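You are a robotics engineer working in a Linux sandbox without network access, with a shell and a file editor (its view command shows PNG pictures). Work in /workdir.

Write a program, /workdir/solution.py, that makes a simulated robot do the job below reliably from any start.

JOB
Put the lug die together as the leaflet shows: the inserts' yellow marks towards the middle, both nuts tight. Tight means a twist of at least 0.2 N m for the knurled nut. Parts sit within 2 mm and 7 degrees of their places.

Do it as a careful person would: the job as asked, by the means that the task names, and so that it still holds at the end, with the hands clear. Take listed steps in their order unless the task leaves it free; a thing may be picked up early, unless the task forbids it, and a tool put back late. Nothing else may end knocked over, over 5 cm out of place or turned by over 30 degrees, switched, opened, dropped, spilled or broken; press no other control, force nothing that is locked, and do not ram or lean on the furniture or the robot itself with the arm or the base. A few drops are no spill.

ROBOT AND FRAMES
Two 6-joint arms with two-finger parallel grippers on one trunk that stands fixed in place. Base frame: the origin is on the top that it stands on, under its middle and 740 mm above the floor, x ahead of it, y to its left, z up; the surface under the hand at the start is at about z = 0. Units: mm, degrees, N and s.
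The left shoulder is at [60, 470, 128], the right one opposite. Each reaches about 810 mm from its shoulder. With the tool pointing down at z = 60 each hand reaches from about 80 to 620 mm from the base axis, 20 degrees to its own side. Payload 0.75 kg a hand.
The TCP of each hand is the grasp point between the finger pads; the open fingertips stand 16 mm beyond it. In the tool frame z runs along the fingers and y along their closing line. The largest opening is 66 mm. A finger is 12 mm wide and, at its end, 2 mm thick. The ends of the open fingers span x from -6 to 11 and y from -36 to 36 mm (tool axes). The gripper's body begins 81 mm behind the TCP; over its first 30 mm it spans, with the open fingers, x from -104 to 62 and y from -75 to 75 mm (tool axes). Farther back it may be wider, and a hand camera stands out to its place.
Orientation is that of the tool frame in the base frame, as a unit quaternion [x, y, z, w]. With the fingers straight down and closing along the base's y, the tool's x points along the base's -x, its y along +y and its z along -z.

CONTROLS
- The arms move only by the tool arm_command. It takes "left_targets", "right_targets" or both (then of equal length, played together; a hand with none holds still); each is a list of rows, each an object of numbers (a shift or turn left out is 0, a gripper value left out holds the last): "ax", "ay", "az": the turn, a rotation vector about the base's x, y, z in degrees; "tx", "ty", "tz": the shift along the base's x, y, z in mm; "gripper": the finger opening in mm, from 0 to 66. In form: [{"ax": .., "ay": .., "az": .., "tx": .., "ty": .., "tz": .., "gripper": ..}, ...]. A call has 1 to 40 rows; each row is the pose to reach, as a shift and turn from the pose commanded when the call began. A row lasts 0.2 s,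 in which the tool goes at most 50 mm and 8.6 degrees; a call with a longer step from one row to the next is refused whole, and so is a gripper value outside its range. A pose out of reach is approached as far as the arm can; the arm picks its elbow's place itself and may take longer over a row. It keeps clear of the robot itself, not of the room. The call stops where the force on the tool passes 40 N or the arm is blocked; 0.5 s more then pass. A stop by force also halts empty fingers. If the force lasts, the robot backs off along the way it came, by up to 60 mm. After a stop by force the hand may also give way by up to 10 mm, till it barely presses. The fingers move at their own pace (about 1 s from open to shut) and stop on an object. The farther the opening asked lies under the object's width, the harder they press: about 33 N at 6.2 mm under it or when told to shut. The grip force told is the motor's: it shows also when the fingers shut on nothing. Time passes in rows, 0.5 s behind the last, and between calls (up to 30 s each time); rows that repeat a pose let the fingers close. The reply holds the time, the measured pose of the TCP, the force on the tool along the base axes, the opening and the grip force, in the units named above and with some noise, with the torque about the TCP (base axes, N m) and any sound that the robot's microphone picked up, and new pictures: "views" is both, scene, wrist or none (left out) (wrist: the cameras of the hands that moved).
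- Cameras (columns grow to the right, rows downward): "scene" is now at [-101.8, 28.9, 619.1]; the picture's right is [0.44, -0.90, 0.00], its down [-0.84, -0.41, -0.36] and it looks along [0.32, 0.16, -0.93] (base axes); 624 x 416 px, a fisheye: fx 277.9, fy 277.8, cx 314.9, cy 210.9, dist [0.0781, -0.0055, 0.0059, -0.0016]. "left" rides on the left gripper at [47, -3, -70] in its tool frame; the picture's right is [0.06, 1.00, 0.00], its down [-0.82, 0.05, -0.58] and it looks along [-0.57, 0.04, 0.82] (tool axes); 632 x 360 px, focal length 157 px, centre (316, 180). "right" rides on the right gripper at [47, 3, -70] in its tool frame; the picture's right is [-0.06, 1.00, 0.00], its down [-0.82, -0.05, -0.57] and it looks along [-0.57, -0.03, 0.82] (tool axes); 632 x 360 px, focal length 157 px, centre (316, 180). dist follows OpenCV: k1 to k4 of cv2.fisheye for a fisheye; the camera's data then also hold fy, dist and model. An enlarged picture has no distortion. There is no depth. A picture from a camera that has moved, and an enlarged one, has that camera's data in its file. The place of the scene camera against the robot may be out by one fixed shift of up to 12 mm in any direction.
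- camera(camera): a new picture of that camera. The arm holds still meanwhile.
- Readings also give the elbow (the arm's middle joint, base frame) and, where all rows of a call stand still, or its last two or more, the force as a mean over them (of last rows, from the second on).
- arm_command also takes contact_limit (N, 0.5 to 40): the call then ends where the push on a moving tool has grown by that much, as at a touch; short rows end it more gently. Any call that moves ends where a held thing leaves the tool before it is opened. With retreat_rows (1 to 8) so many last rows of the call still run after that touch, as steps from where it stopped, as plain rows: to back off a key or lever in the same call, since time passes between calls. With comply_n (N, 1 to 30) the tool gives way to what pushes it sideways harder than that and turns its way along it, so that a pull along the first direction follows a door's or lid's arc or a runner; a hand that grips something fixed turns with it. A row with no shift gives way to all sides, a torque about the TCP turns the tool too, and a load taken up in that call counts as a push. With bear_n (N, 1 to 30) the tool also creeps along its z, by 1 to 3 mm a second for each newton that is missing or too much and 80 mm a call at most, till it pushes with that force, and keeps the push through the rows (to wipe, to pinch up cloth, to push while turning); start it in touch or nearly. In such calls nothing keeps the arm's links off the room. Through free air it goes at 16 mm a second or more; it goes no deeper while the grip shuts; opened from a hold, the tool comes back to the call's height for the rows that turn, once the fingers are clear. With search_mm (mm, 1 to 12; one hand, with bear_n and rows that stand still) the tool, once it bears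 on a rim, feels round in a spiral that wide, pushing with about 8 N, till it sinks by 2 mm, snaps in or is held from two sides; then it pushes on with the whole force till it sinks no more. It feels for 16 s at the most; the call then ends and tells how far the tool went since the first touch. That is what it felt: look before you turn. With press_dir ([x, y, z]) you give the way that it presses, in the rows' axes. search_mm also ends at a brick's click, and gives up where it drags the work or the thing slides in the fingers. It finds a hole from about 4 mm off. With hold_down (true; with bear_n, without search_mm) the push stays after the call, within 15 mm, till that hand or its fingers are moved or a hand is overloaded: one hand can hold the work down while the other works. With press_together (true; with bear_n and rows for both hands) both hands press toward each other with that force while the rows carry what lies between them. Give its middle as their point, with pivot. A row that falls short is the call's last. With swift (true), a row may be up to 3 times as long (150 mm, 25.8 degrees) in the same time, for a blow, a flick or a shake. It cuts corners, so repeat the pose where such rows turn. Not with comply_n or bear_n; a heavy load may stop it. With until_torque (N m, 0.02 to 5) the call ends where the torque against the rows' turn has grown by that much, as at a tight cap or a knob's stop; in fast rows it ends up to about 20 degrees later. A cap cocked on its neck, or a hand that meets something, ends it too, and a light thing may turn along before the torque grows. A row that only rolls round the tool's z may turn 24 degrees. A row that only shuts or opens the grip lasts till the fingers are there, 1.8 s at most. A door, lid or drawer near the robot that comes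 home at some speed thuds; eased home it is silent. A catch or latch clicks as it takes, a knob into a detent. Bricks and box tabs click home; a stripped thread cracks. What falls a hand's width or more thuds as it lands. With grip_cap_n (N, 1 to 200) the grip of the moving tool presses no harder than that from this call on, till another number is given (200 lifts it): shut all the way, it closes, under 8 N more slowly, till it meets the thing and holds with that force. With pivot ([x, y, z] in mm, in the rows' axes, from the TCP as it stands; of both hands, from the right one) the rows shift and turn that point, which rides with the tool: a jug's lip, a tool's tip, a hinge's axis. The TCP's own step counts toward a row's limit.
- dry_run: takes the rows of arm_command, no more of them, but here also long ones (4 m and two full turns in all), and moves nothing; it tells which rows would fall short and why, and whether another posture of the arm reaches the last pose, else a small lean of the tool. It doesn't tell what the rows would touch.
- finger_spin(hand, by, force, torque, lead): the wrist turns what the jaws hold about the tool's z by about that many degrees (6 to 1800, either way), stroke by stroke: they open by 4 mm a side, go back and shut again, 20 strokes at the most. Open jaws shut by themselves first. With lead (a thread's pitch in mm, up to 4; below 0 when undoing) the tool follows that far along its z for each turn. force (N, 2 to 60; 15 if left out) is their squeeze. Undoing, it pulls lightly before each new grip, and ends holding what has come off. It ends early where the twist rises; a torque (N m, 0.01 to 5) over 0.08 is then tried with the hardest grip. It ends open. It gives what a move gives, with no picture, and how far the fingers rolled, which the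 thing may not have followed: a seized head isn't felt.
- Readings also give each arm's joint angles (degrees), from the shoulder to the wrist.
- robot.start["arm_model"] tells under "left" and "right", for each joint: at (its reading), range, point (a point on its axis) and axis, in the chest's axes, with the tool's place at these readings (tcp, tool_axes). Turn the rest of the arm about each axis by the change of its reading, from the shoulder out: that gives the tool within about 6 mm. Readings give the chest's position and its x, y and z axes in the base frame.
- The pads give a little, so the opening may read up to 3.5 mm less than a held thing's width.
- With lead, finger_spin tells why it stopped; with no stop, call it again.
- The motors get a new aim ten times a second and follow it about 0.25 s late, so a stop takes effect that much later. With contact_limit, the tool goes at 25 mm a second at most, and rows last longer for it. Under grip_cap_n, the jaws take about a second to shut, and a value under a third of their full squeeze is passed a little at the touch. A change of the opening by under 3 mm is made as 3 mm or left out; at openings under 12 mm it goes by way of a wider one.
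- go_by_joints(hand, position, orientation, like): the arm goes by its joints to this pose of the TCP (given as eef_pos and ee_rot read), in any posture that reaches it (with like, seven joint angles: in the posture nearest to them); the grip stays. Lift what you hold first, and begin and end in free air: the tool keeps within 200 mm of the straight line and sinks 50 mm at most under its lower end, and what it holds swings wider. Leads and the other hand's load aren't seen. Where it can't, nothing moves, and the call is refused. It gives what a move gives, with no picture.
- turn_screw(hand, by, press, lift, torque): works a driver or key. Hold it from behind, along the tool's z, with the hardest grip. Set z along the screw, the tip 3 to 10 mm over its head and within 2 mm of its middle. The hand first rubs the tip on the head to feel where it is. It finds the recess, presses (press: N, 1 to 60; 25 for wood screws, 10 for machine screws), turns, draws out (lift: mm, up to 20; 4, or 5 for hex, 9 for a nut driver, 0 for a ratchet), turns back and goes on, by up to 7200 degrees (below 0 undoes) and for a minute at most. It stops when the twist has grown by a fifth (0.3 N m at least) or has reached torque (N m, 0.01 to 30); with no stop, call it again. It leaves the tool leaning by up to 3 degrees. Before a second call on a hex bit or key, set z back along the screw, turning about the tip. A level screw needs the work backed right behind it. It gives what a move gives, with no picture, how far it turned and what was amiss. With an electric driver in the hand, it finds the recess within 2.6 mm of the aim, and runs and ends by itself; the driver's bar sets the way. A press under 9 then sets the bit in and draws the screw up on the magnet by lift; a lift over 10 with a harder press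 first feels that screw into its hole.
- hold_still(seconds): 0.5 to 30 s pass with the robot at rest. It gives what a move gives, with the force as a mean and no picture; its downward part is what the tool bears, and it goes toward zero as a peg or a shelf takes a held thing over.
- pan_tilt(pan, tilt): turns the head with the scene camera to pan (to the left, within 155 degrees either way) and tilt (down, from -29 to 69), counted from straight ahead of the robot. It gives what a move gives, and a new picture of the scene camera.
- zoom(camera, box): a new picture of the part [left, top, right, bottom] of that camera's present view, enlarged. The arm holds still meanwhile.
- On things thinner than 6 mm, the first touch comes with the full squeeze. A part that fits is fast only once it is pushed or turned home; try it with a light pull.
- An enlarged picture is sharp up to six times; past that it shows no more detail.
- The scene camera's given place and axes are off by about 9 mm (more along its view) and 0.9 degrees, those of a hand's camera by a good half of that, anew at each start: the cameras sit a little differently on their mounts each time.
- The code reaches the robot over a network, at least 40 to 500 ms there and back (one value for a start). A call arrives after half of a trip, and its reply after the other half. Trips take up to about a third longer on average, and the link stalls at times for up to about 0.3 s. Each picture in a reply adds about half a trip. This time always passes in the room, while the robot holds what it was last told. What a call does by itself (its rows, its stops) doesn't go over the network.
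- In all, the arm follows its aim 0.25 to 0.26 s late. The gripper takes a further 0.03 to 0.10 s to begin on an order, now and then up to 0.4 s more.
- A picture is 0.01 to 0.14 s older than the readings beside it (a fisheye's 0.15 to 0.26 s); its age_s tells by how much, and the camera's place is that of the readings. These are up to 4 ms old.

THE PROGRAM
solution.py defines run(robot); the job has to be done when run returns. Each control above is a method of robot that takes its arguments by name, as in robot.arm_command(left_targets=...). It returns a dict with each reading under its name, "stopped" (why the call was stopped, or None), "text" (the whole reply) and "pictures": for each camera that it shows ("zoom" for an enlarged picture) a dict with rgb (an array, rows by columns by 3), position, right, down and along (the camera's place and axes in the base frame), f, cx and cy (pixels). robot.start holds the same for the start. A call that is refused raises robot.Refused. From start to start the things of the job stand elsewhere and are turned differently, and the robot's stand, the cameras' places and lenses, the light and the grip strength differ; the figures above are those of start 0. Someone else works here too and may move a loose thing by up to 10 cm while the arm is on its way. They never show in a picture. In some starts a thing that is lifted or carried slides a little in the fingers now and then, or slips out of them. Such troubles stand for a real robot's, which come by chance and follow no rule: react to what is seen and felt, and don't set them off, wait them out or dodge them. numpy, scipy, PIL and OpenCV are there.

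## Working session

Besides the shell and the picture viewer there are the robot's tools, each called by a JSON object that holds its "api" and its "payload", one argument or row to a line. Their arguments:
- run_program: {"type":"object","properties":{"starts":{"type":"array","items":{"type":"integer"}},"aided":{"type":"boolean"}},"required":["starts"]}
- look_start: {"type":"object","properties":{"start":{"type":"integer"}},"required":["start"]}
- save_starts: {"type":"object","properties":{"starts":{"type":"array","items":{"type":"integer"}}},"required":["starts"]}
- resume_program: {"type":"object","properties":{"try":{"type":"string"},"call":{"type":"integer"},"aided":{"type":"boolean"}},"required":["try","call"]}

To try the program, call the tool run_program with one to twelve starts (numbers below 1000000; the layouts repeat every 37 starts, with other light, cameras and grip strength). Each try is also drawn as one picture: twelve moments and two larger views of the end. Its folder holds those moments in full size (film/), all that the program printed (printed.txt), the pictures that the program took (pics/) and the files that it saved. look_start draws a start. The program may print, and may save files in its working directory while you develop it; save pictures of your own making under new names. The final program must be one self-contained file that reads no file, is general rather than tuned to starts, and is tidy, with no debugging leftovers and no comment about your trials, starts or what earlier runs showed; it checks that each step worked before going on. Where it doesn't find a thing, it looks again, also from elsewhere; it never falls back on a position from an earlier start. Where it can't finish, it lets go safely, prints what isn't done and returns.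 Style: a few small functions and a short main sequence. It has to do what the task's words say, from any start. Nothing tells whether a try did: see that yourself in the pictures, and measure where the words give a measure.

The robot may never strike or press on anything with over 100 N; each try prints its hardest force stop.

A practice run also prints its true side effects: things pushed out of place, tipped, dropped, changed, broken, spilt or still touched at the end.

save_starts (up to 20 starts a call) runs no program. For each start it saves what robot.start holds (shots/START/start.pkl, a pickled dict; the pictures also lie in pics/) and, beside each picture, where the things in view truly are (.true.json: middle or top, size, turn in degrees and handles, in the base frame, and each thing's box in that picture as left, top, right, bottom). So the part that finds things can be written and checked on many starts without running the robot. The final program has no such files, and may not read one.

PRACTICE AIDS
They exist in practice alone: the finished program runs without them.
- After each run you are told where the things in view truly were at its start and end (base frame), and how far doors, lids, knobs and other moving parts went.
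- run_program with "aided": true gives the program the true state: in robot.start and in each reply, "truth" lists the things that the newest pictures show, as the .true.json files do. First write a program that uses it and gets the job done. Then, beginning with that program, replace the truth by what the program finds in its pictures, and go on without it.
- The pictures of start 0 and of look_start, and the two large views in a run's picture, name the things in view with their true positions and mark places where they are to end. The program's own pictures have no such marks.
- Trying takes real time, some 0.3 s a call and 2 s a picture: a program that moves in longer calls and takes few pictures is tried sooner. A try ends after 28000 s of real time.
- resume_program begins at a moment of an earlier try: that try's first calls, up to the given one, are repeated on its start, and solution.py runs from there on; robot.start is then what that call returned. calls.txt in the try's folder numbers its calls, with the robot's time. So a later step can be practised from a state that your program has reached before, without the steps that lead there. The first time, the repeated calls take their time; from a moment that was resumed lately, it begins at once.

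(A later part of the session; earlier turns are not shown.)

{"api": "run_program", "payload": {
  "starts": [50,53,55,52,75,51,87,91,93,74,76,79],
  "aided": true
}}

```text
start 50: the program ran to its end; ended at 1913 s after 1198 calls; force stops 0; side effects: none; picture: runs/037_start50/film.png
truly, at the start (base frame, mm): die base middle [232.0, -27.0, 43.0], turned -79.0 degrees; spacer rail middle [260.0, 186.0, 17.0], turned 112.0 degrees; spacer rail middle [213.0, 414.0, 17.0], turned 177.0 degrees; ejector plate middle [365.0, 236.0, 5.0], turned -7.0 degrees; return spring middle [192.0, 104.0, 12.0], turned -139.0 degrees; holder plate middle [387.0, 39.0, 7.0], turned 2.0 degrees; runner block middle [67.0, 119.0, 8.0], turned 169.0 degrees; cavity insert middle [169.0, 324.0, 8.0], turned 94.0 degrees; cavity insert middle [444.0, 355.0, 8.0], turned 133.0 degrees; sprue cone middle [323.0, -176.0, 15.0], turned 58.0 degrees; washer middle [346.0, -247.0, 15.0], turned -116.0 degrees; washer middle [324.0, -292.0, 15.0], turned -116.0 degrees; knurled nut middle [445.0, -183.0, 11.0], turned -129.0 degrees; knurled nut middle [291.0, -365.0, 11.0], turned -44.0 degrees; washer rest middle [335.0, -269.0, 8.0], turned -116.0 degrees; pin stand middle [138.0, -249.0, 7.0], turned -76.0 degrees
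truly, at the end (base frame, mm): die base middle [232.0, -27.0, 43.0], turned -79.0 degrees; spacer rail middle [220.0, 35.0, 35.0], turned 101.0 degrees; spacer rail middle [243.0, -89.0, 35.0], turned -80.0 degrees; ejector plate middle [232.0, -27.0, 23.0], turned -80.0 degrees; ejector pin middle [214.0, -3.0, 47.0], turned -94.0 degrees; ejector pin middle [239.0, 2.0, 47.0], turned -170.0 degrees; ejector pin middle [224.0, -56.0, 47.0], turned -5.0 degrees; ejector pin middle [249.0, -51.0, 47.0], turned -95.0 degrees; return spring middle [224.0, 13.0, 40.0], turned -98.0 degrees; holder plate middle [231.0, -27.0, 59.0], turned -79.0 degrees; runner block middle [232.0, -27.0, 67.0], turned 100.0 degrees; cavity insert middle [227.0, -1.0, 67.0], turned -79.0 degrees; cavity insert middle [237.0, -53.0, 67.0], turned 100.0 degrees; core pin middle [231.0, 0.0, 75.0], turned -94.0 degrees; core pin middle [232.0, -53.0, 75.0], turned -39.0 degrees; sprue cone middle [232.0, -28.0, 80.0], turned 84.0 degrees

start 53: the program ran to its end; ended at 1544 s after 1151 calls; force stops 0; side effects: none; picture: runs/037_start53/film.png
truly, at the start (base frame, mm): die base middle [256.0, 0.0, 43.0], turned -90.0 degrees; spacer rail middle [377.0, 180.0, 17.0], turned -141.0 degrees; spacer rail middle [336.0, 288.0, 17.0], turned -166.0 degrees; ejector plate middle [350.0, 62.0, 5.0], turned 94.0 degrees; return spring middle [377.0, -177.0, 12.0], turned 104.0 degrees; return spring middle [248.0, 143.0, 12.0], turned -143.0 degrees; holder plate middle [426.0, -19.0, 7.0], turned 91.0 degrees; runner block middle [218.0, 279.0, 8.0], turned -114.0 degrees; cavity insert middle [176.0, 12.0, 8.0], turned -19.0 degrees; cavity insert middle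 [159.0, 347.0, 8.0], turned -163.0 degrees; sprue cone middle [365.0, -118.0, 15.0], turned -57.0 degrees; washer middle [354.0, -271.0, 15.0], turned -68.0 degrees; washer middle [373.0, -317.0, 15.0], turned -68.0 degrees; knurled nut middle [210.0, -362.0, 11.0], turned 106.0 degrees; knurled nut middle [312.0, -407.0, 11.0], turned 101.0 degrees; die leaflet middle [575.0, -38.0, 133.0], turned -91.0 degrees
truly, at the end (base frame, mm): die base middle [256.0, 0.0, 43.0], turned -90.0 degrees; spacer rail middle [256.0, -63.0, 35.0], turned 90.0 degrees; spacer rail middle [256.0, 63.0, 35.0], turned 90.0 degrees; ejector plate middle [256.0, 0.0, 23.0], turned 90.0 degrees; return spring middle [256.0, -40.0, 40.0], turned 164.0 degrees; return spring middle [257.0, 40.0, 40.0], turned -167.0 degrees; holder plate middle [256.0, 0.0, 59.0], turned 90.0 degrees; runner block middle [255.0, -1.0, 67.0], turned 90.0 degrees; cavity insert middle [256.0, -27.0, 67.0], turned 90.0 degrees; cavity insert middle [256.0, 27.0, 67.0], turned -90.0 degrees; sprue cone middle [255.0, -1.0, 80.0], turned -30.0 degrees; washer middle [299.0, 155.0, 9.0], turned -122.0 degrees; washer middle [256.0, 63.0, 67.0], turned -76.0 degrees; knurled nut middle [210.0, -362.0, 11.0], turned 106.0 degrees; knurled nut middle [312.0, -407.0, 11.0], turned 101.0 degrees; washer rest middle [363.0, -293.0, 8.0], turned -70.0 degrees
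n bring
    self.fetch(seat.name, pose)
    ~~~~~~~~~~^^^^^^^^^^^^^^^^^
  File "solution.py", line 1203, in fetch
    raise Trouble(f'no {name} is in sight')
<run_path>.Trouble: no washer is in sight

start 55: the program ran to its end; ended at 2084 s after 1228 calls; force stops 0; side effects: none; picture: runs/037_start55/film.png
truly, at the start (base frame, mm): die base middle [217.0, 16.0, 43.0], turned -80.0 degrees; spacer rail middle [263.0, -150.0, 17.0], turned 63.0 degrees; spacer rail middle [206.0, 316.0, 17.0], turned -4.0 degrees; ejector plate middle [293.0, 202.0, 5.0], turned 104.0 degrees; ejector pin middle [270.0, -340.0, 32.0], turned -85.0 degrees; return spring middle [134.0, -193.0, 12.0], turned -105.0 degrees; return spring middle [64.0, -169.0, 12.0], turned -95.0 degrees; holder plate middle [358.0, -55.0, 7.0], turned -89.0 degrees; runner block middle [444.0, -20.0, 8.0], turned 19.0 degrees; cavity insert middle [20.0, 163.0, 8.0], turned -144.0 degrees; cavity insert middle [385.0, 81.0, 8.0], turned 13.0 degrees; sprue cone middle [434.0, -165.0, 15.0], turned 5.0 degrees; washer middle [358.0, -192.0, 15.0], turned -105.0 degrees; washer middle [345.0, -240.0, 15.0], turned -105.0 degrees; knurled nut middle [443.0, -110.0, 11.0], turned 47.0 degrees; knurled nut middle [445.0, -249.0, 11.0], turned -100.0 degrees
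truly, at the end (base frame, mm): die base middle [217.0, 16.0, 43.0], turned -80.0 degrees; spacer rail middle [228.0, -47.0, 35.0], turned 99.0 degrees; spacer rail middle [206.0, 77.0, 35.0], turned -81.0 degrees; ejector plate middle [217.0, 15.0, 23.0], turned 100.0 degrees; ejector pin middle [225.0, 44.0, 47.0], turned -35.0 degrees; ejector pin middle [200.0, 39.0, 47.0], turned 25.0 degrees; ejector pin middle [209.0, -14.0, 47.0], turned -7.0 degrees; ejector pin middle [234.0, -9.0, 47.0], turned -80.0 degrees; holder plate middle [217.0, 15.0, 59.0], turned -80.0 degrees; runner block middle [218.0, 14.0, 67.0], turned 100.0 degrees; cavity insert middle [222.0, -11.0, 67.0], turned 100.0 degrees; cavity insert middle [213.0, 41.0, 67.0], turned -80.0 degrees; core pin middle [218.0, 42.0, 75.0], turned -96.0 degrees; core pin middle [217.0, -12.0, 75.0], turned -65.0 degrees; sprue cone middle [218.0, 14.0, 80.0], turned 26.0 degrees; washer middle [206.0, 77.0, 67.0], turned -94.0 degrees

start 52: the program ran to its end; ended at 2293 s after 1227 calls; force stops 0; side effects: none; picture: runs/037_start52/film.png
truly, at the start (base frame, mm): die base middle [206.0, -17.0, 43.0], turned -79.0 degrees; spacer rail middle [-21.0, 139.0, 17.0], turned 149.0 degrees; spacer rail middle [349.0, 365.0, 17.0], turned 168.0 degrees; ejector plate middle [368.0, 10.0, 5.0], turned -174.0 degrees; return spring middle [300.0, -87.0, 12.0], turned 91.0 degrees; return spring middle [183.0, -153.0, 12.0], turned 101.0 degrees; holder plate middle [409.0, 272.0, 7.0], turned 3.0 degrees; runner block middle [196.0, 255.0, 8.0], turned -180.0 degrees; cavity insert middle [135.0, 145.0, 8.0], turned 142.0 degrees; cavity insert middle [301.0, 143.0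, 8.0], turned -135.0 degrees; sprue cone middle [230.0, -162.0, 15.0], turned -129.0 degrees; washer middle [259.0, -289.0, 15.0], turned -86.0 degrees; washer middle [263.0, -339.0, 15.0], turned -86.0 degrees; knurled nut middle [348.0, -186.0, 11.0], turned -59.0 degrees; knurled nut middle [42.0, -97.0, 11.0], turned -175.0 degrees; die leaflet middle [535.0, 0.0, 133.0], turned -90.0 degrees
truly, at the end (base frame, mm): die base middle [206.0, -18.0, 43.0], turned -79.0 degrees; spacer rail middle [218.0, -79.0, 35.0], turned 101.0 degrees; spacer rail middle [194.0, 44.0, 35.0], turned 101.0 degrees; ejector plate middle [206.0, -17.0, 23.0], turned -80.0 degrees; ejector pin middle [214.0, 11.0, 47.0], turned 175.0 degrees; ejector pin middle [189.0, 6.0, 47.0], turned -110.0 degrees; ejector pin middle [198.0, -46.0, 47.0], turned -13.0 degrees; ejector pin middle [223.0, -41.0, 47.0], turned -135.0 degrees; return spring middle [213.0, -58.0, 40.0], turned 118.0 degrees; return spring middle [198.0, 22.0, 40.0], turned 124.0 degrees; holder plate middle [206.0, -18.0, 59.0], turned -79.0 degrees; runner block middle [206.0, -19.0, 67.0], turned 101.0 degrees; cavity insert middle [211.0, -44.0, 67.0], turned 101.0 degrees; cavity insert middle [201.0, 8.0, 67.0], turned -79.0 degrees; core pin middle [207.0, -44.0, 75.0], turned -109.0 degrees; core pin middle [206.0, 8.0, 75.0], turned -110.0 degrees

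start 75: the program ran to its end; ended at 1842 s after 1252 calls; force stops 0; side effects: none; picture: runs/037_start75/film.png
truly, at the start (base frame, mm): die base middle [283.0, 34.0, 43.0], turned -87.0 degrees; spacer rail middle [352.0, 225.0, 17.0], turned -77.0 degrees; spacer rail middle [151.0, 138.0, 17.0], turned -108.0 degrees; ejector plate middle [188.0, 332.0, 5.0], turned 22.0 degrees; return spring middle [33.0, -272.0, 12.0], turned 67.0 degrees; return spring middle [342.0, -160.0, 12.0], turned -45.0 degrees; holder plate middle [406.0, -55.0, 7.0], turned -91.0 degrees; runner block middle [419.0, 76.0, 8.0], turned 26.0 degrees; cavity insert middle [255.0, 200.0, 8.0], turned -170.0 degrees; cavity insert middle [434.0, 371.0, 8.0], turned 106.0 degrees; sprue cone middle [344.0, -225.0, 15.0], turned 145.0 degrees; washer middle [238.0, -256.0, 15.0], turned -90.0 degrees; washer middle [238.0, -306.0, 15.0], turned -90.0 degrees; knurled nut middle [223.0, -169.0, 11.0], turned -108.0 degrees; knurled nut middle [362.0, -384.0, 11.0], turned -75.0 degrees; die leaflet middle [561.0, -7.0, 133.0], turned -89.0 degrees
truly, at the end (base frame, mm): die base middle [283.0, 34.0, 43.0], turned -87.0 degrees; spacer rail middle [286.0, -29.0, 35.0], turned -87.0 degrees; spacer rail middle [280.0, 97.0, 35.0], turned -87.0 degrees; ejector plate middle [283.0, 34.0, 23.0], turned 93.0 degrees; ejector pin middle [269.0, 60.0, 47.0], turned -117.0 degrees; ejector pin middle [271.0, 7.0, 47.0], turned -12.0 degrees; ejector pin middle [295.0, 61.0, 47.0], turned -161.0 degrees; ejector pin middle [297.0, 8.0, 47.0], turned -87.0 degrees; return spring middle [285.0, -6.0, 40.0], turned -177.0 degrees; holder plate middle [283.0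, 34.0, 59.0], turned -87.0 degrees; runner block middle [284.0, 34.0, 67.0], turned -87.0 degrees; cavity insert middle [282.0, 60.0, 67.0], turned -87.0 degrees; cavity insert middle [284.0, 8.0, 67.0], turned 93.0 degrees; core pin middle [280.0, 8.0, 75.0], turned -132.0 degrees; core pin middle [286.0, 60.0, 75.0], turned -72.0 degrees; sprue cone middle [284.0, 34.0, 80.0], turned 111.0 degrees

start 51: the program ran to its end; ended at 1716 s after 1178 calls; force stops 0; side effects: none; picture: runs/037_start51/film.png
truly, at the start (base frame, mm): die base middle [256.0, 0.0, 43.0], turned -90.0 degrees; spacer rail middle [366.0, 53.0, 17.0], turned 25.0 degrees; spacer rail middle [66.0, 234.0, 17.0], turned -78.0 degrees; ejector plate middle [255.0, 336.0, 5.0], turned -118.0 degrees; ejector pin middle [227.0, -188.0, 32.0], turned -102.0 degrees; ejector pin middle [220.0, -220.0, 32.0], turned -102.0 degrees; ejector pin middle [213.0, -252.0, 32.0], turned -102.0 degrees; ejector pin middle [206.0, -285.0, 32.0], turned -102.0 degrees; return spring middle [495.0, -272.0, 12.0], turned -73.0 degrees; holder plate middle [399.0, -73.0, 7.0], turned -96.0 degrees; runner block middle [394.0, 219.0, 8.0], turned 16.0 degrees; cavity insert middle [288.0, 214.0, 8.0], turned -89.0 degrees; cavity insert middle [371.0, 146.0, 8.0], turned 69.0 degrees; core pin middle [188.0, -179.0, 17.0], turned -102.0 degrees; core pin middle [181.0, -212.0, 17.0], turned -102.0 degrees; sprue cone middle [159.0, -50.0, 15.0], turned 63.0 degrees
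truly, at the end (base frame, mm): die base middle [256.0, 0.0, 43.0], turned -90.0 degrees; spacer rail middle [257.0, 62.0, 35.0], turned 90.0 degrees; spacer rail middle [256.0, -64.0, 35.0], turned 90.0 degrees; ejector plate middle [257.0, -1.0, 23.0], turned -90.0 degrees; ejector pin middle [244.0, 26.0, 47.0], turned -119.0 degrees; ejector pin middle [269.0, 26.0, 47.0], turned -90.0 degrees; ejector pin middle [244.0, -27.0, 47.0], turned -16.0 degrees; ejector pin middle [269.0, -27.0, 47.0], turned -118.0 degrees; holder plate middle [256.0, 0.0, 59.0], turned -90.0 degrees; runner block middle [257.0, -1.0, 67.0], turned -90.0 degrees; cavity insert middle [256.0, 25.0, 67.0], turned -90.0 degrees; cavity insert middle [256.0, -27.0, 67.0], turned 90.0 degrees; core pin middle [261.0, 25.0, 75.0], turned -47.0 degrees; core pin middle [252.0, -27.0, 75.0], turned -105.0 degrees; sprue cone middle [257.0, -2.0, 80.0], turned 77.0 degrees; washer middle [257.0, 63.0, 67.0], turned 0.0 degrees

start 87: the program ran to its end; ended at 2232 s after 1269 calls; force stops 0; side effects: none; picture: runs/037_start87/film.png
truly, at the start (base frame, mm): die base middle [232.0, -27.0, 43.0], turned -79.0 degrees; spacer rail middle [260.0, 186.0, 17.0], turned 112.0 degrees; spacer rail middle [213.0, 414.0, 17.0], turned 177.0 degrees; ejector plate middle [365.0, 236.0, 5.0], turned -7.0 degrees; ejector pin middle [170.0, -292.0, 32.0], turned -76.0 degrees; return spring middle [192.0, 104.0, 12.0], turned -139.0 degrees; return spring middle [128.0, -150.0, 12.0], turned -83.0 degrees; holder plate middle [387.0, 39.0, 7.0], turned 2.0 degrees; runner block middle [67.0, 119.0, 8.0], turned 169.0 degrees; cavity insert middle [169.0, 324.0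, 8.0], turned 94.0 degrees; cavity insert middle [444.0, 355.0, 8.0], turned 133.0 degrees; sprue cone middle [323.0, -176.0, 15.0], turned 58.0 degrees; washer middle [346.0, -247.0, 15.0], turned -116.0 degrees; washer middle [324.0, -292.0, 15.0], turned -116.0 degrees; knurled nut middle [445.0, -183.0, 11.0], turned -129.0 degrees; knurled nut middle [291.0, -365.0, 11.0], turned -44.0 degrees
truly, at the end (base frame, mm): die base middle [230.0, -23.0, 43.0], turned -79.0 degrees; spacer rail middle [218.0, 38.0, 35.0], turned 101.0 degrees; spacer rail middle [242.0, -85.0, 35.0], turned -79.0 degrees; ejector plate middle [230.0, -24.0, 23.0], turned -79.0 degrees; ejector pin middle [212.0, 0.0, 47.0], turned -94.0 degrees; ejector pin middle [237.0, 5.0, 47.0], turned -168.0 degrees; ejector pin middle [222.0, -53.0, 47.0], turned -4.0 degrees; ejector pin middle [248.0, -48.0, 47.0], turned -94.0 degrees; return spring middle [222.0, 17.0, 40.0], turned -97.0 degrees; holder plate middle [230.0, -24.0, 59.0], turned -79.0 degrees; runner block middle [230.0, -24.0, 67.0], turned 101.0 degrees; cavity insert middle [225.0, 2.0, 67.0], turned -79.0 degrees; cavity insert middle [236.0, -50.0, 67.0], turned 101.0 degrees; core pin middle [230.0, 3.0, 75.0], turned -94.0 degrees; core pin middle [231.0, -50.0, 75.0], turned -78.0 degrees; sprue cone middle [230.0, -24.0, 80.0], turned 86.0 degrees

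start 91: the program ran to its end; ended at 484 s after 213 calls; force stops 0; side effects: none; picture: runs/037_start91/film.png
truly, at the start (base frame, mm): die base middle [222.0, 39.0, 43.0], turned -90.0 degrees; spacer rail middle [330.0, 99.0, 17.0], turned 95.0 degrees; spacer rail middle [177.0, 375.0, 17.0], turned -90.0 degrees; ejector plate middle [260.0, 226.0, 5.0], turned 58.0 degrees; ejector pin middle [107.0, -220.0, 32.0], turned -93.0 degrees; ejector pin middle [106.0, -253.0, 32.0], turned -93.0 degrees; ejector pin middle [104.0, -286.0, 32.0], turned -93.0 degrees; ejector pin middle [103.0, -319.0, 32.0], turned -93.0 degrees; return spring middle [137.0, 45.0, 12.0], turned 168.0 degrees; return spring middle [346.0, 147.0, 12.0], turned -11.0 degrees; holder plate middle [335.0, -37.0, 7.0], turned -90.0 degrees; runner block middle [127.0, 142.0, 8.0], turned -168.0 degrees; cavity insert middle [39.0, 281.0, 8.0], turned 24.0 degrees; cavity insert middle [448.0, 309.0, 8.0], turned 91.0 degrees; sprue cone middle [68.0, -113.0, 15.0], turned -87.0 degrees; washer middle [279.0, -246.0, 15.0], turned -88.0 degrees
truly, at the end (base frame, mm): die base middle [222.0, 39.0, 43.0], turned -90.0 degrees; spacer rail middle [223.0, 102.0, 35.0], turned 89.0 degrees; spacer rail middle [177.0, 375.0, 17.0], turned -90.0 degrees; ejector plate middle [260.0, 226.0, 5.0], turned 58.0 degrees; return spring middle [346.0, 147.0, 12.0], turned -11.0 degrees; holder plate middle [335.0, -37.0, 7.0], turned -90.0 degrees; runner block middle [127.0, 142.0, 8.0], turned -168.0 degrees; cavity insert middle [39.0, 281.0, 8.0], turned 24.0 degrees; cavity insert middle [448.0, 309.0, 8.0], turned 91.0 degrees; washer middle [279.0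, -246.0, 15.0], turned -88.0 degrees; washer middle [281.0, -296.0, 15.0], turned -88.0 degrees; knurled nut middle [402.0, 45.0, 11.0], turned -56.0 degrees; knurled nut middle [402.0, -5.0, 11.0], turned -166.0 degrees; washer rest middle [280.0, -271.0, 8.0], turned -88.0 degrees; door plate middle [366.0, -696.0, 15.0], turned -90.0 degrees; cam middle [294.0, -697.0, 15.0], turned 0.0 degrees
    self.fetch(seat.name, pose)
    ~~~~~~~~~~^^^^^^^^^^^^^^^^^
  File "solution.py", line 1210, in fetch
    raise Trouble(f'the {name} is out of reach')
<run_path>.Trouble: the rail is out of reach

start 93: the program ran to its end; ended at 487 s after 289 calls; force stops 0; side effects: none; picture: runs/037_start93/film.png
truly, at the start (base frame, mm): die base middle [8.0, -160.0, 43.0], turned -92.0 degrees; spacer rail middle [260.0, -10.0, 17.0], turned -170.0 degrees; spacer rail middle [312.0, 182.0, 17.0], turned 136.0 degrees; ejector plate middle [317.0, 279.0, 5.0], turned 0.0 degrees; ejector pin middle [221.0, -209.0, 32.0], turned -85.0 degrees; ejector pin middle [224.0, -242.0, 32.0], turned -85.0 degrees; return spring middle [270.0, -93.0, 12.0], turned -150.0 degrees; holder plate middle [353.0, 11.0, 7.0], turned -115.0 degrees; runner block middle [210.0, 356.0, 8.0], turned 115.0 degrees; cavity insert middle [166.0, 219.0, 8.0], turned 76.0 degrees; cavity insert middle [170.0, 97.0, 8.0], turned 122.0 degrees; sprue cone middle [257.0, -142.0, 15.0], turned 123.0 degrees; washer middle [314.0, -200.0, 15.0], turned -88.0 degrees; washer middle [315.0, -250.0, 15.0], turned -88.0 degrees; knurled nut middle [172.0, -19.0, 11.0], turned 5.0 degrees; knurled nut middle [60.0, -306.0, 11.0], turned -48.0 degrees
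truly, at the end (base frame, mm): die base middle [8.0, -160.0, 43.0], turned -92.0 degrees; spacer rail middle [260.0, -10.0, 17.0], turned -170.0 degrees; spacer rail middle [312.0, 182.0, 17.0], turned 136.0 degrees; ejector plate middle [317.0, 279.0, 5.0], turned 0.0 degrees; return spring middle [270.0, -93.0, 12.0], turned -150.0 degrees; holder plate middle [353.0, 11.0, 7.0], turned -115.0 degrees; runner block middle [210.0, 356.0, 8.0], turned 115.0 degrees; cavity insert middle [166.0, 219.0, 8.0], turned 76.0 degrees; cavity insert middle [170.0, 97.0, 8.0], turned 122.0 degrees; sprue cone middle [257.0, -142.0, 15.0], turned 123.0 degrees; washer middle [314.0, -200.0, 15.0], turned -88.0 degrees; washer middle [315.0, -250.0, 15.0], turned -88.0 degrees; knurled nut middle [172.0, -19.0, 11.0], turned 5.0 degrees; knurled nut middle [60.0, -306.0, 11.0], turned -48.0 degrees; pin stand middle [206.0, -260.0, 7.0], turned -85.0 degrees; washer rest middle [315.0, -225.0, 8.0], turned -88.0 degrees
y: return f(*a)
                ~^^^^
  File "solution.py", line 1011, in calibrate
    raise Trouble(f'the {arm.side} arm cannot be calibrated')
<run_path>.Trouble: the left arm cannot be calibrated

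start 74: the program ran to its end; ended at 1907 s after 1226 calls; force stops 0; side effects: none; picture: runs/037_start74/film.png
truly, at the start (base frame, mm): die base middle [222.0, -64.0, 43.0], turned 106.0 degrees; spacer rail middle [396.0, 303.0, 17.0], turned 27.0 degrees; spacer rail middle [105.0, 20.0, 17.0], turned -118.0 degrees; ejector plate middle [270.0, 154.0, 5.0], turned 155.0 degrees; ejector pin middle [257.0, -207.0, 32.0], turned -92.0 degrees; ejector pin middle [256.0, -240.0, 32.0], turned -92.0 degrees; ejector pin middle [255.0, -273.0, 32.0], turned -92.0 degrees; return spring middle [316.0, -186.0, 12.0], turned 5.0 degrees; holder plate middle [402.0, -90.0, 7.0], turned 112.0 degrees; runner block middle [26.0, 202.0, 8.0], turned 173.0 degrees; cavity insert middle [211.0, 307.0, 8.0], turned -34.0 degrees; cavity insert middle [290.0, 274.0, 8.0], turned -6.0 degrees; core pin middle [217.0, -205.0, 17.0], turned -92.0 degrees; washer middle [366.0, -280.0, 15.0], turned -105.0 degrees; washer middle [353.0, -328.0, 15.0], turned -105.0 degrees; knurled nut middle [404.0, 179.0, 11.0], turned 163.0 degrees
truly, at the end (base frame, mm): die base middle [222.0, -63.0, 43.0], turned 106.0 degrees; spacer rail middle [204.0, -3.0, 35.0], turned -72.0 degrees; spacer rail middle [239.0, -124.0, 35.0], turned -74.0 degrees; ejector plate middle [222.0, -63.0, 23.0], turned -74.0 degrees; ejector pin middle [227.0, -34.0, 47.0], turned -163.0 degrees; ejector pin middle [242.0, -85.0, 47.0], turned -89.0 degrees; holder plate middle [221.0, -63.0, 59.0], turned -74.0 degrees; runner block middle [221.0, -63.0, 67.0], turned -74.0 degrees; cavity insert middle [214.0, -37.0, 67.0], turned -74.0 degrees; cavity insert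 middle [229.0, -88.0, 67.0], turned 106.0 degrees; core pin middle [217.0, -36.0, 75.0], turned -73.0 degrees; core pin middle [225.0, -89.0, 75.0], turned -73.0 degrees; sprue cone middle [221.0, -63.0, 80.0], turned -180.0 degrees; washer middle [239.0, -123.0, 67.0], turned -39.0 degrees; washer middle [204.0, -3.0, 67.0], turned -33.0 degrees; knurled nut middle [239.0, -124.0, 79.0], turned 60.0 degrees

start 76: the program ran to its end; ended at 1886 s after 1246 calls; force stops 0; side effects: none; picture: runs/037_start76/film.png
truly, at the start (base frame, mm): die base middle [229.0, -40.0, 43.0], turned -90.0 degrees; spacer rail middle [415.0, 134.0, 17.0], turned -75.0 degrees; spacer rail middle [321.0, 309.0, 17.0], turned 141.0 degrees; ejector plate middle [284.0, 183.0, 5.0], turned -169.0 degrees; ejector pin middle [254.0, -185.0, 32.0], turned -100.0 degrees; ejector pin middle [249.0, -218.0, 32.0], turned -100.0 degrees; ejector pin middle [243.0, -250.0, 32.0], turned -100.0 degrees; ejector pin middle [238.0, -283.0, 32.0], turned -100.0 degrees; return spring middle [449.0, -334.0, 12.0], turned -31.0 degrees; holder plate middle [332.0, 18.0, 7.0], turned 88.0 degrees; runner block middle [423.0, 214.0, 8.0], turned 134.0 degrees; cavity insert middle [118.0, 12.0, 8.0], turned 89.0 degrees; cavity insert middle [406.0, 288.0, 8.0], turned -83.0 degrees; core pin middle [215.0, -178.0, 17.0], turned -100.0 degrees; core pin middle [209.0, -211.0, 17.0], turned -100.0 degrees; washer middle [327.0, -189.0, 15.0], turned -95.0 degrees
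truly, at the end (base frame, mm): die base middle [229.0, -40.0, 43.0], turned -90.0 degrees; spacer rail middle [229.0, -103.0, 35.0], turned -90.0 degrees; spacer rail middle [229.0, 23.0, 35.0], turned 90.0 degrees; ejector plate middle [230.0, -40.0, 23.0], turned -90.0 degrees; ejector pin middle [216.0, -13.0, 47.0], turned -115.0 degrees; ejector pin middle [243.0, -13.0, 47.0], turned 176.0 degrees; ejector pin middle [216.0, -66.0, 47.0], turned -16.0 degrees; ejector pin middle [242.0, -66.0, 47.0], turned -119.0 degrees; holder plate middle [229.0, -40.0, 59.0], turned 90.0 degrees; runner block middle [230.0, -39.0, 67.0], turned 89.0 degrees; cavity insert middle [230.0, -65.0, 67.0], turned 89.0 degrees; cavity insert middle [230.0, -13.0, 67.0], turned -90.0 degrees; core pin middle [225.0, -65.0, 75.0], turned -90.0 degrees; core pin middle [234.0, -12.0, 75.0], turned -90.0 degrees; sprue cone middle [230.0, -39.0, 80.0], turned -5.0 degrees; knurled nut middle [229.0, -103.0, 79.0], turned 34.0 degrees

start 79: the program ran to its end; ended at 1870 s after 1230 calls; force stops 0; side effects: none; picture: runs/037_start79/film.png
truly, at the start (base frame, mm): die base middle [188.0, -11.0, 43.0], turned 87.0 degrees; spacer rail middle [315.0, 131.0, 17.0], turned -2.0 degrees; spacer rail middle [265.0, 315.0, 17.0], turned -98.0 degrees; ejector plate middle [352.0, 245.0, 5.0], turned 10.0 degrees; ejector pin middle [157.0, -266.0, 32.0], turned -60.0 degrees; return spring middle [330.0, 59.0, 12.0], turned -166.0 degrees; return spring middle [391.0, -218.0, 12.0], turned -44.0 degrees; holder plate middle [404.0, 13.0, 7.0], turned -104.0 degrees; runner block middle [177.0, 196.0, 8.0], turned 10.0 degrees; cavity insert middle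 [410.0, 404.0, 8.0], turned -63.0 degrees; cavity insert middle [432.0, 170.0, 8.0], turned -19.0 degrees; sprue cone middle [304.0, -139.0, 15.0], turned 117.0 degrees; washer middle [260.0, -240.0, 15.0], turned -113.0 degrees; washer middle [240.0, -286.0, 15.0], turned -113.0 degrees; knurled nut middle [355.0, -107.0, 11.0], turned -89.0 degrees; knurled nut middle [317.0, -378.0, 11.0], turned 86.0 degrees
truly, at the end (base frame, mm): die base middle [188.0, -10.0, 43.0], turned 87.0 degrees; spacer rail middle [191.0, 52.0, 35.0], turned -93.0 degrees; spacer rail middle [185.0, -73.0, 35.0], turned -93.0 degrees; ejector plate middle [188.0, -10.0, 23.0], turned -93.0 degrees; ejector pin middle [176.0, 17.0, 47.0], turned -108.0 degrees; ejector pin middle [202.0, 16.0, 47.0], turned 176.0 degrees; ejector pin middle [174.0, -36.0, 47.0], turned -18.0 degrees; ejector pin middle [200.0, -38.0, 47.0], turned -92.0 degrees; return spring middle [190.0, 31.0, 40.0], turned 151.0 degrees; return spring middle [185.0, -51.0, 40.0], turned 20.0 degrees; holder plate middle [188.0, -10.0, 59.0], turned -93.0 degrees; runner block middle [189.0, -10.0, 67.0], turned -93.0 degrees; cavity insert middle [187.0, -37.0, 67.0], turned 87.0 degrees; cavity insert middle [189.0, 17.0, 67.0], turned -93.0 degrees; core pin middle [183.0, -37.0, 75.0], turned -77.0 degrees; core pin middle [194.0, 17.0, 75.0], turned -63.0 degrees
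```

```bash
cd /workdir; wc -l src/*.py; ls runs | tail -15
```

```text
  190 src/a_geometry.py
  121 src/b_parts.py
  258 src/c_vision.py
  301 src/d_arm.py
  517 src/e_job.py
  135 src/z_dev.py
 1522 total
034_start0
035_start0
036_start53
037_start50
037_start51
037_start52
037_start53
037_start55
037_start74
037_start75
037_start76
037_start79
037_start87
037_start91
037_start93
```

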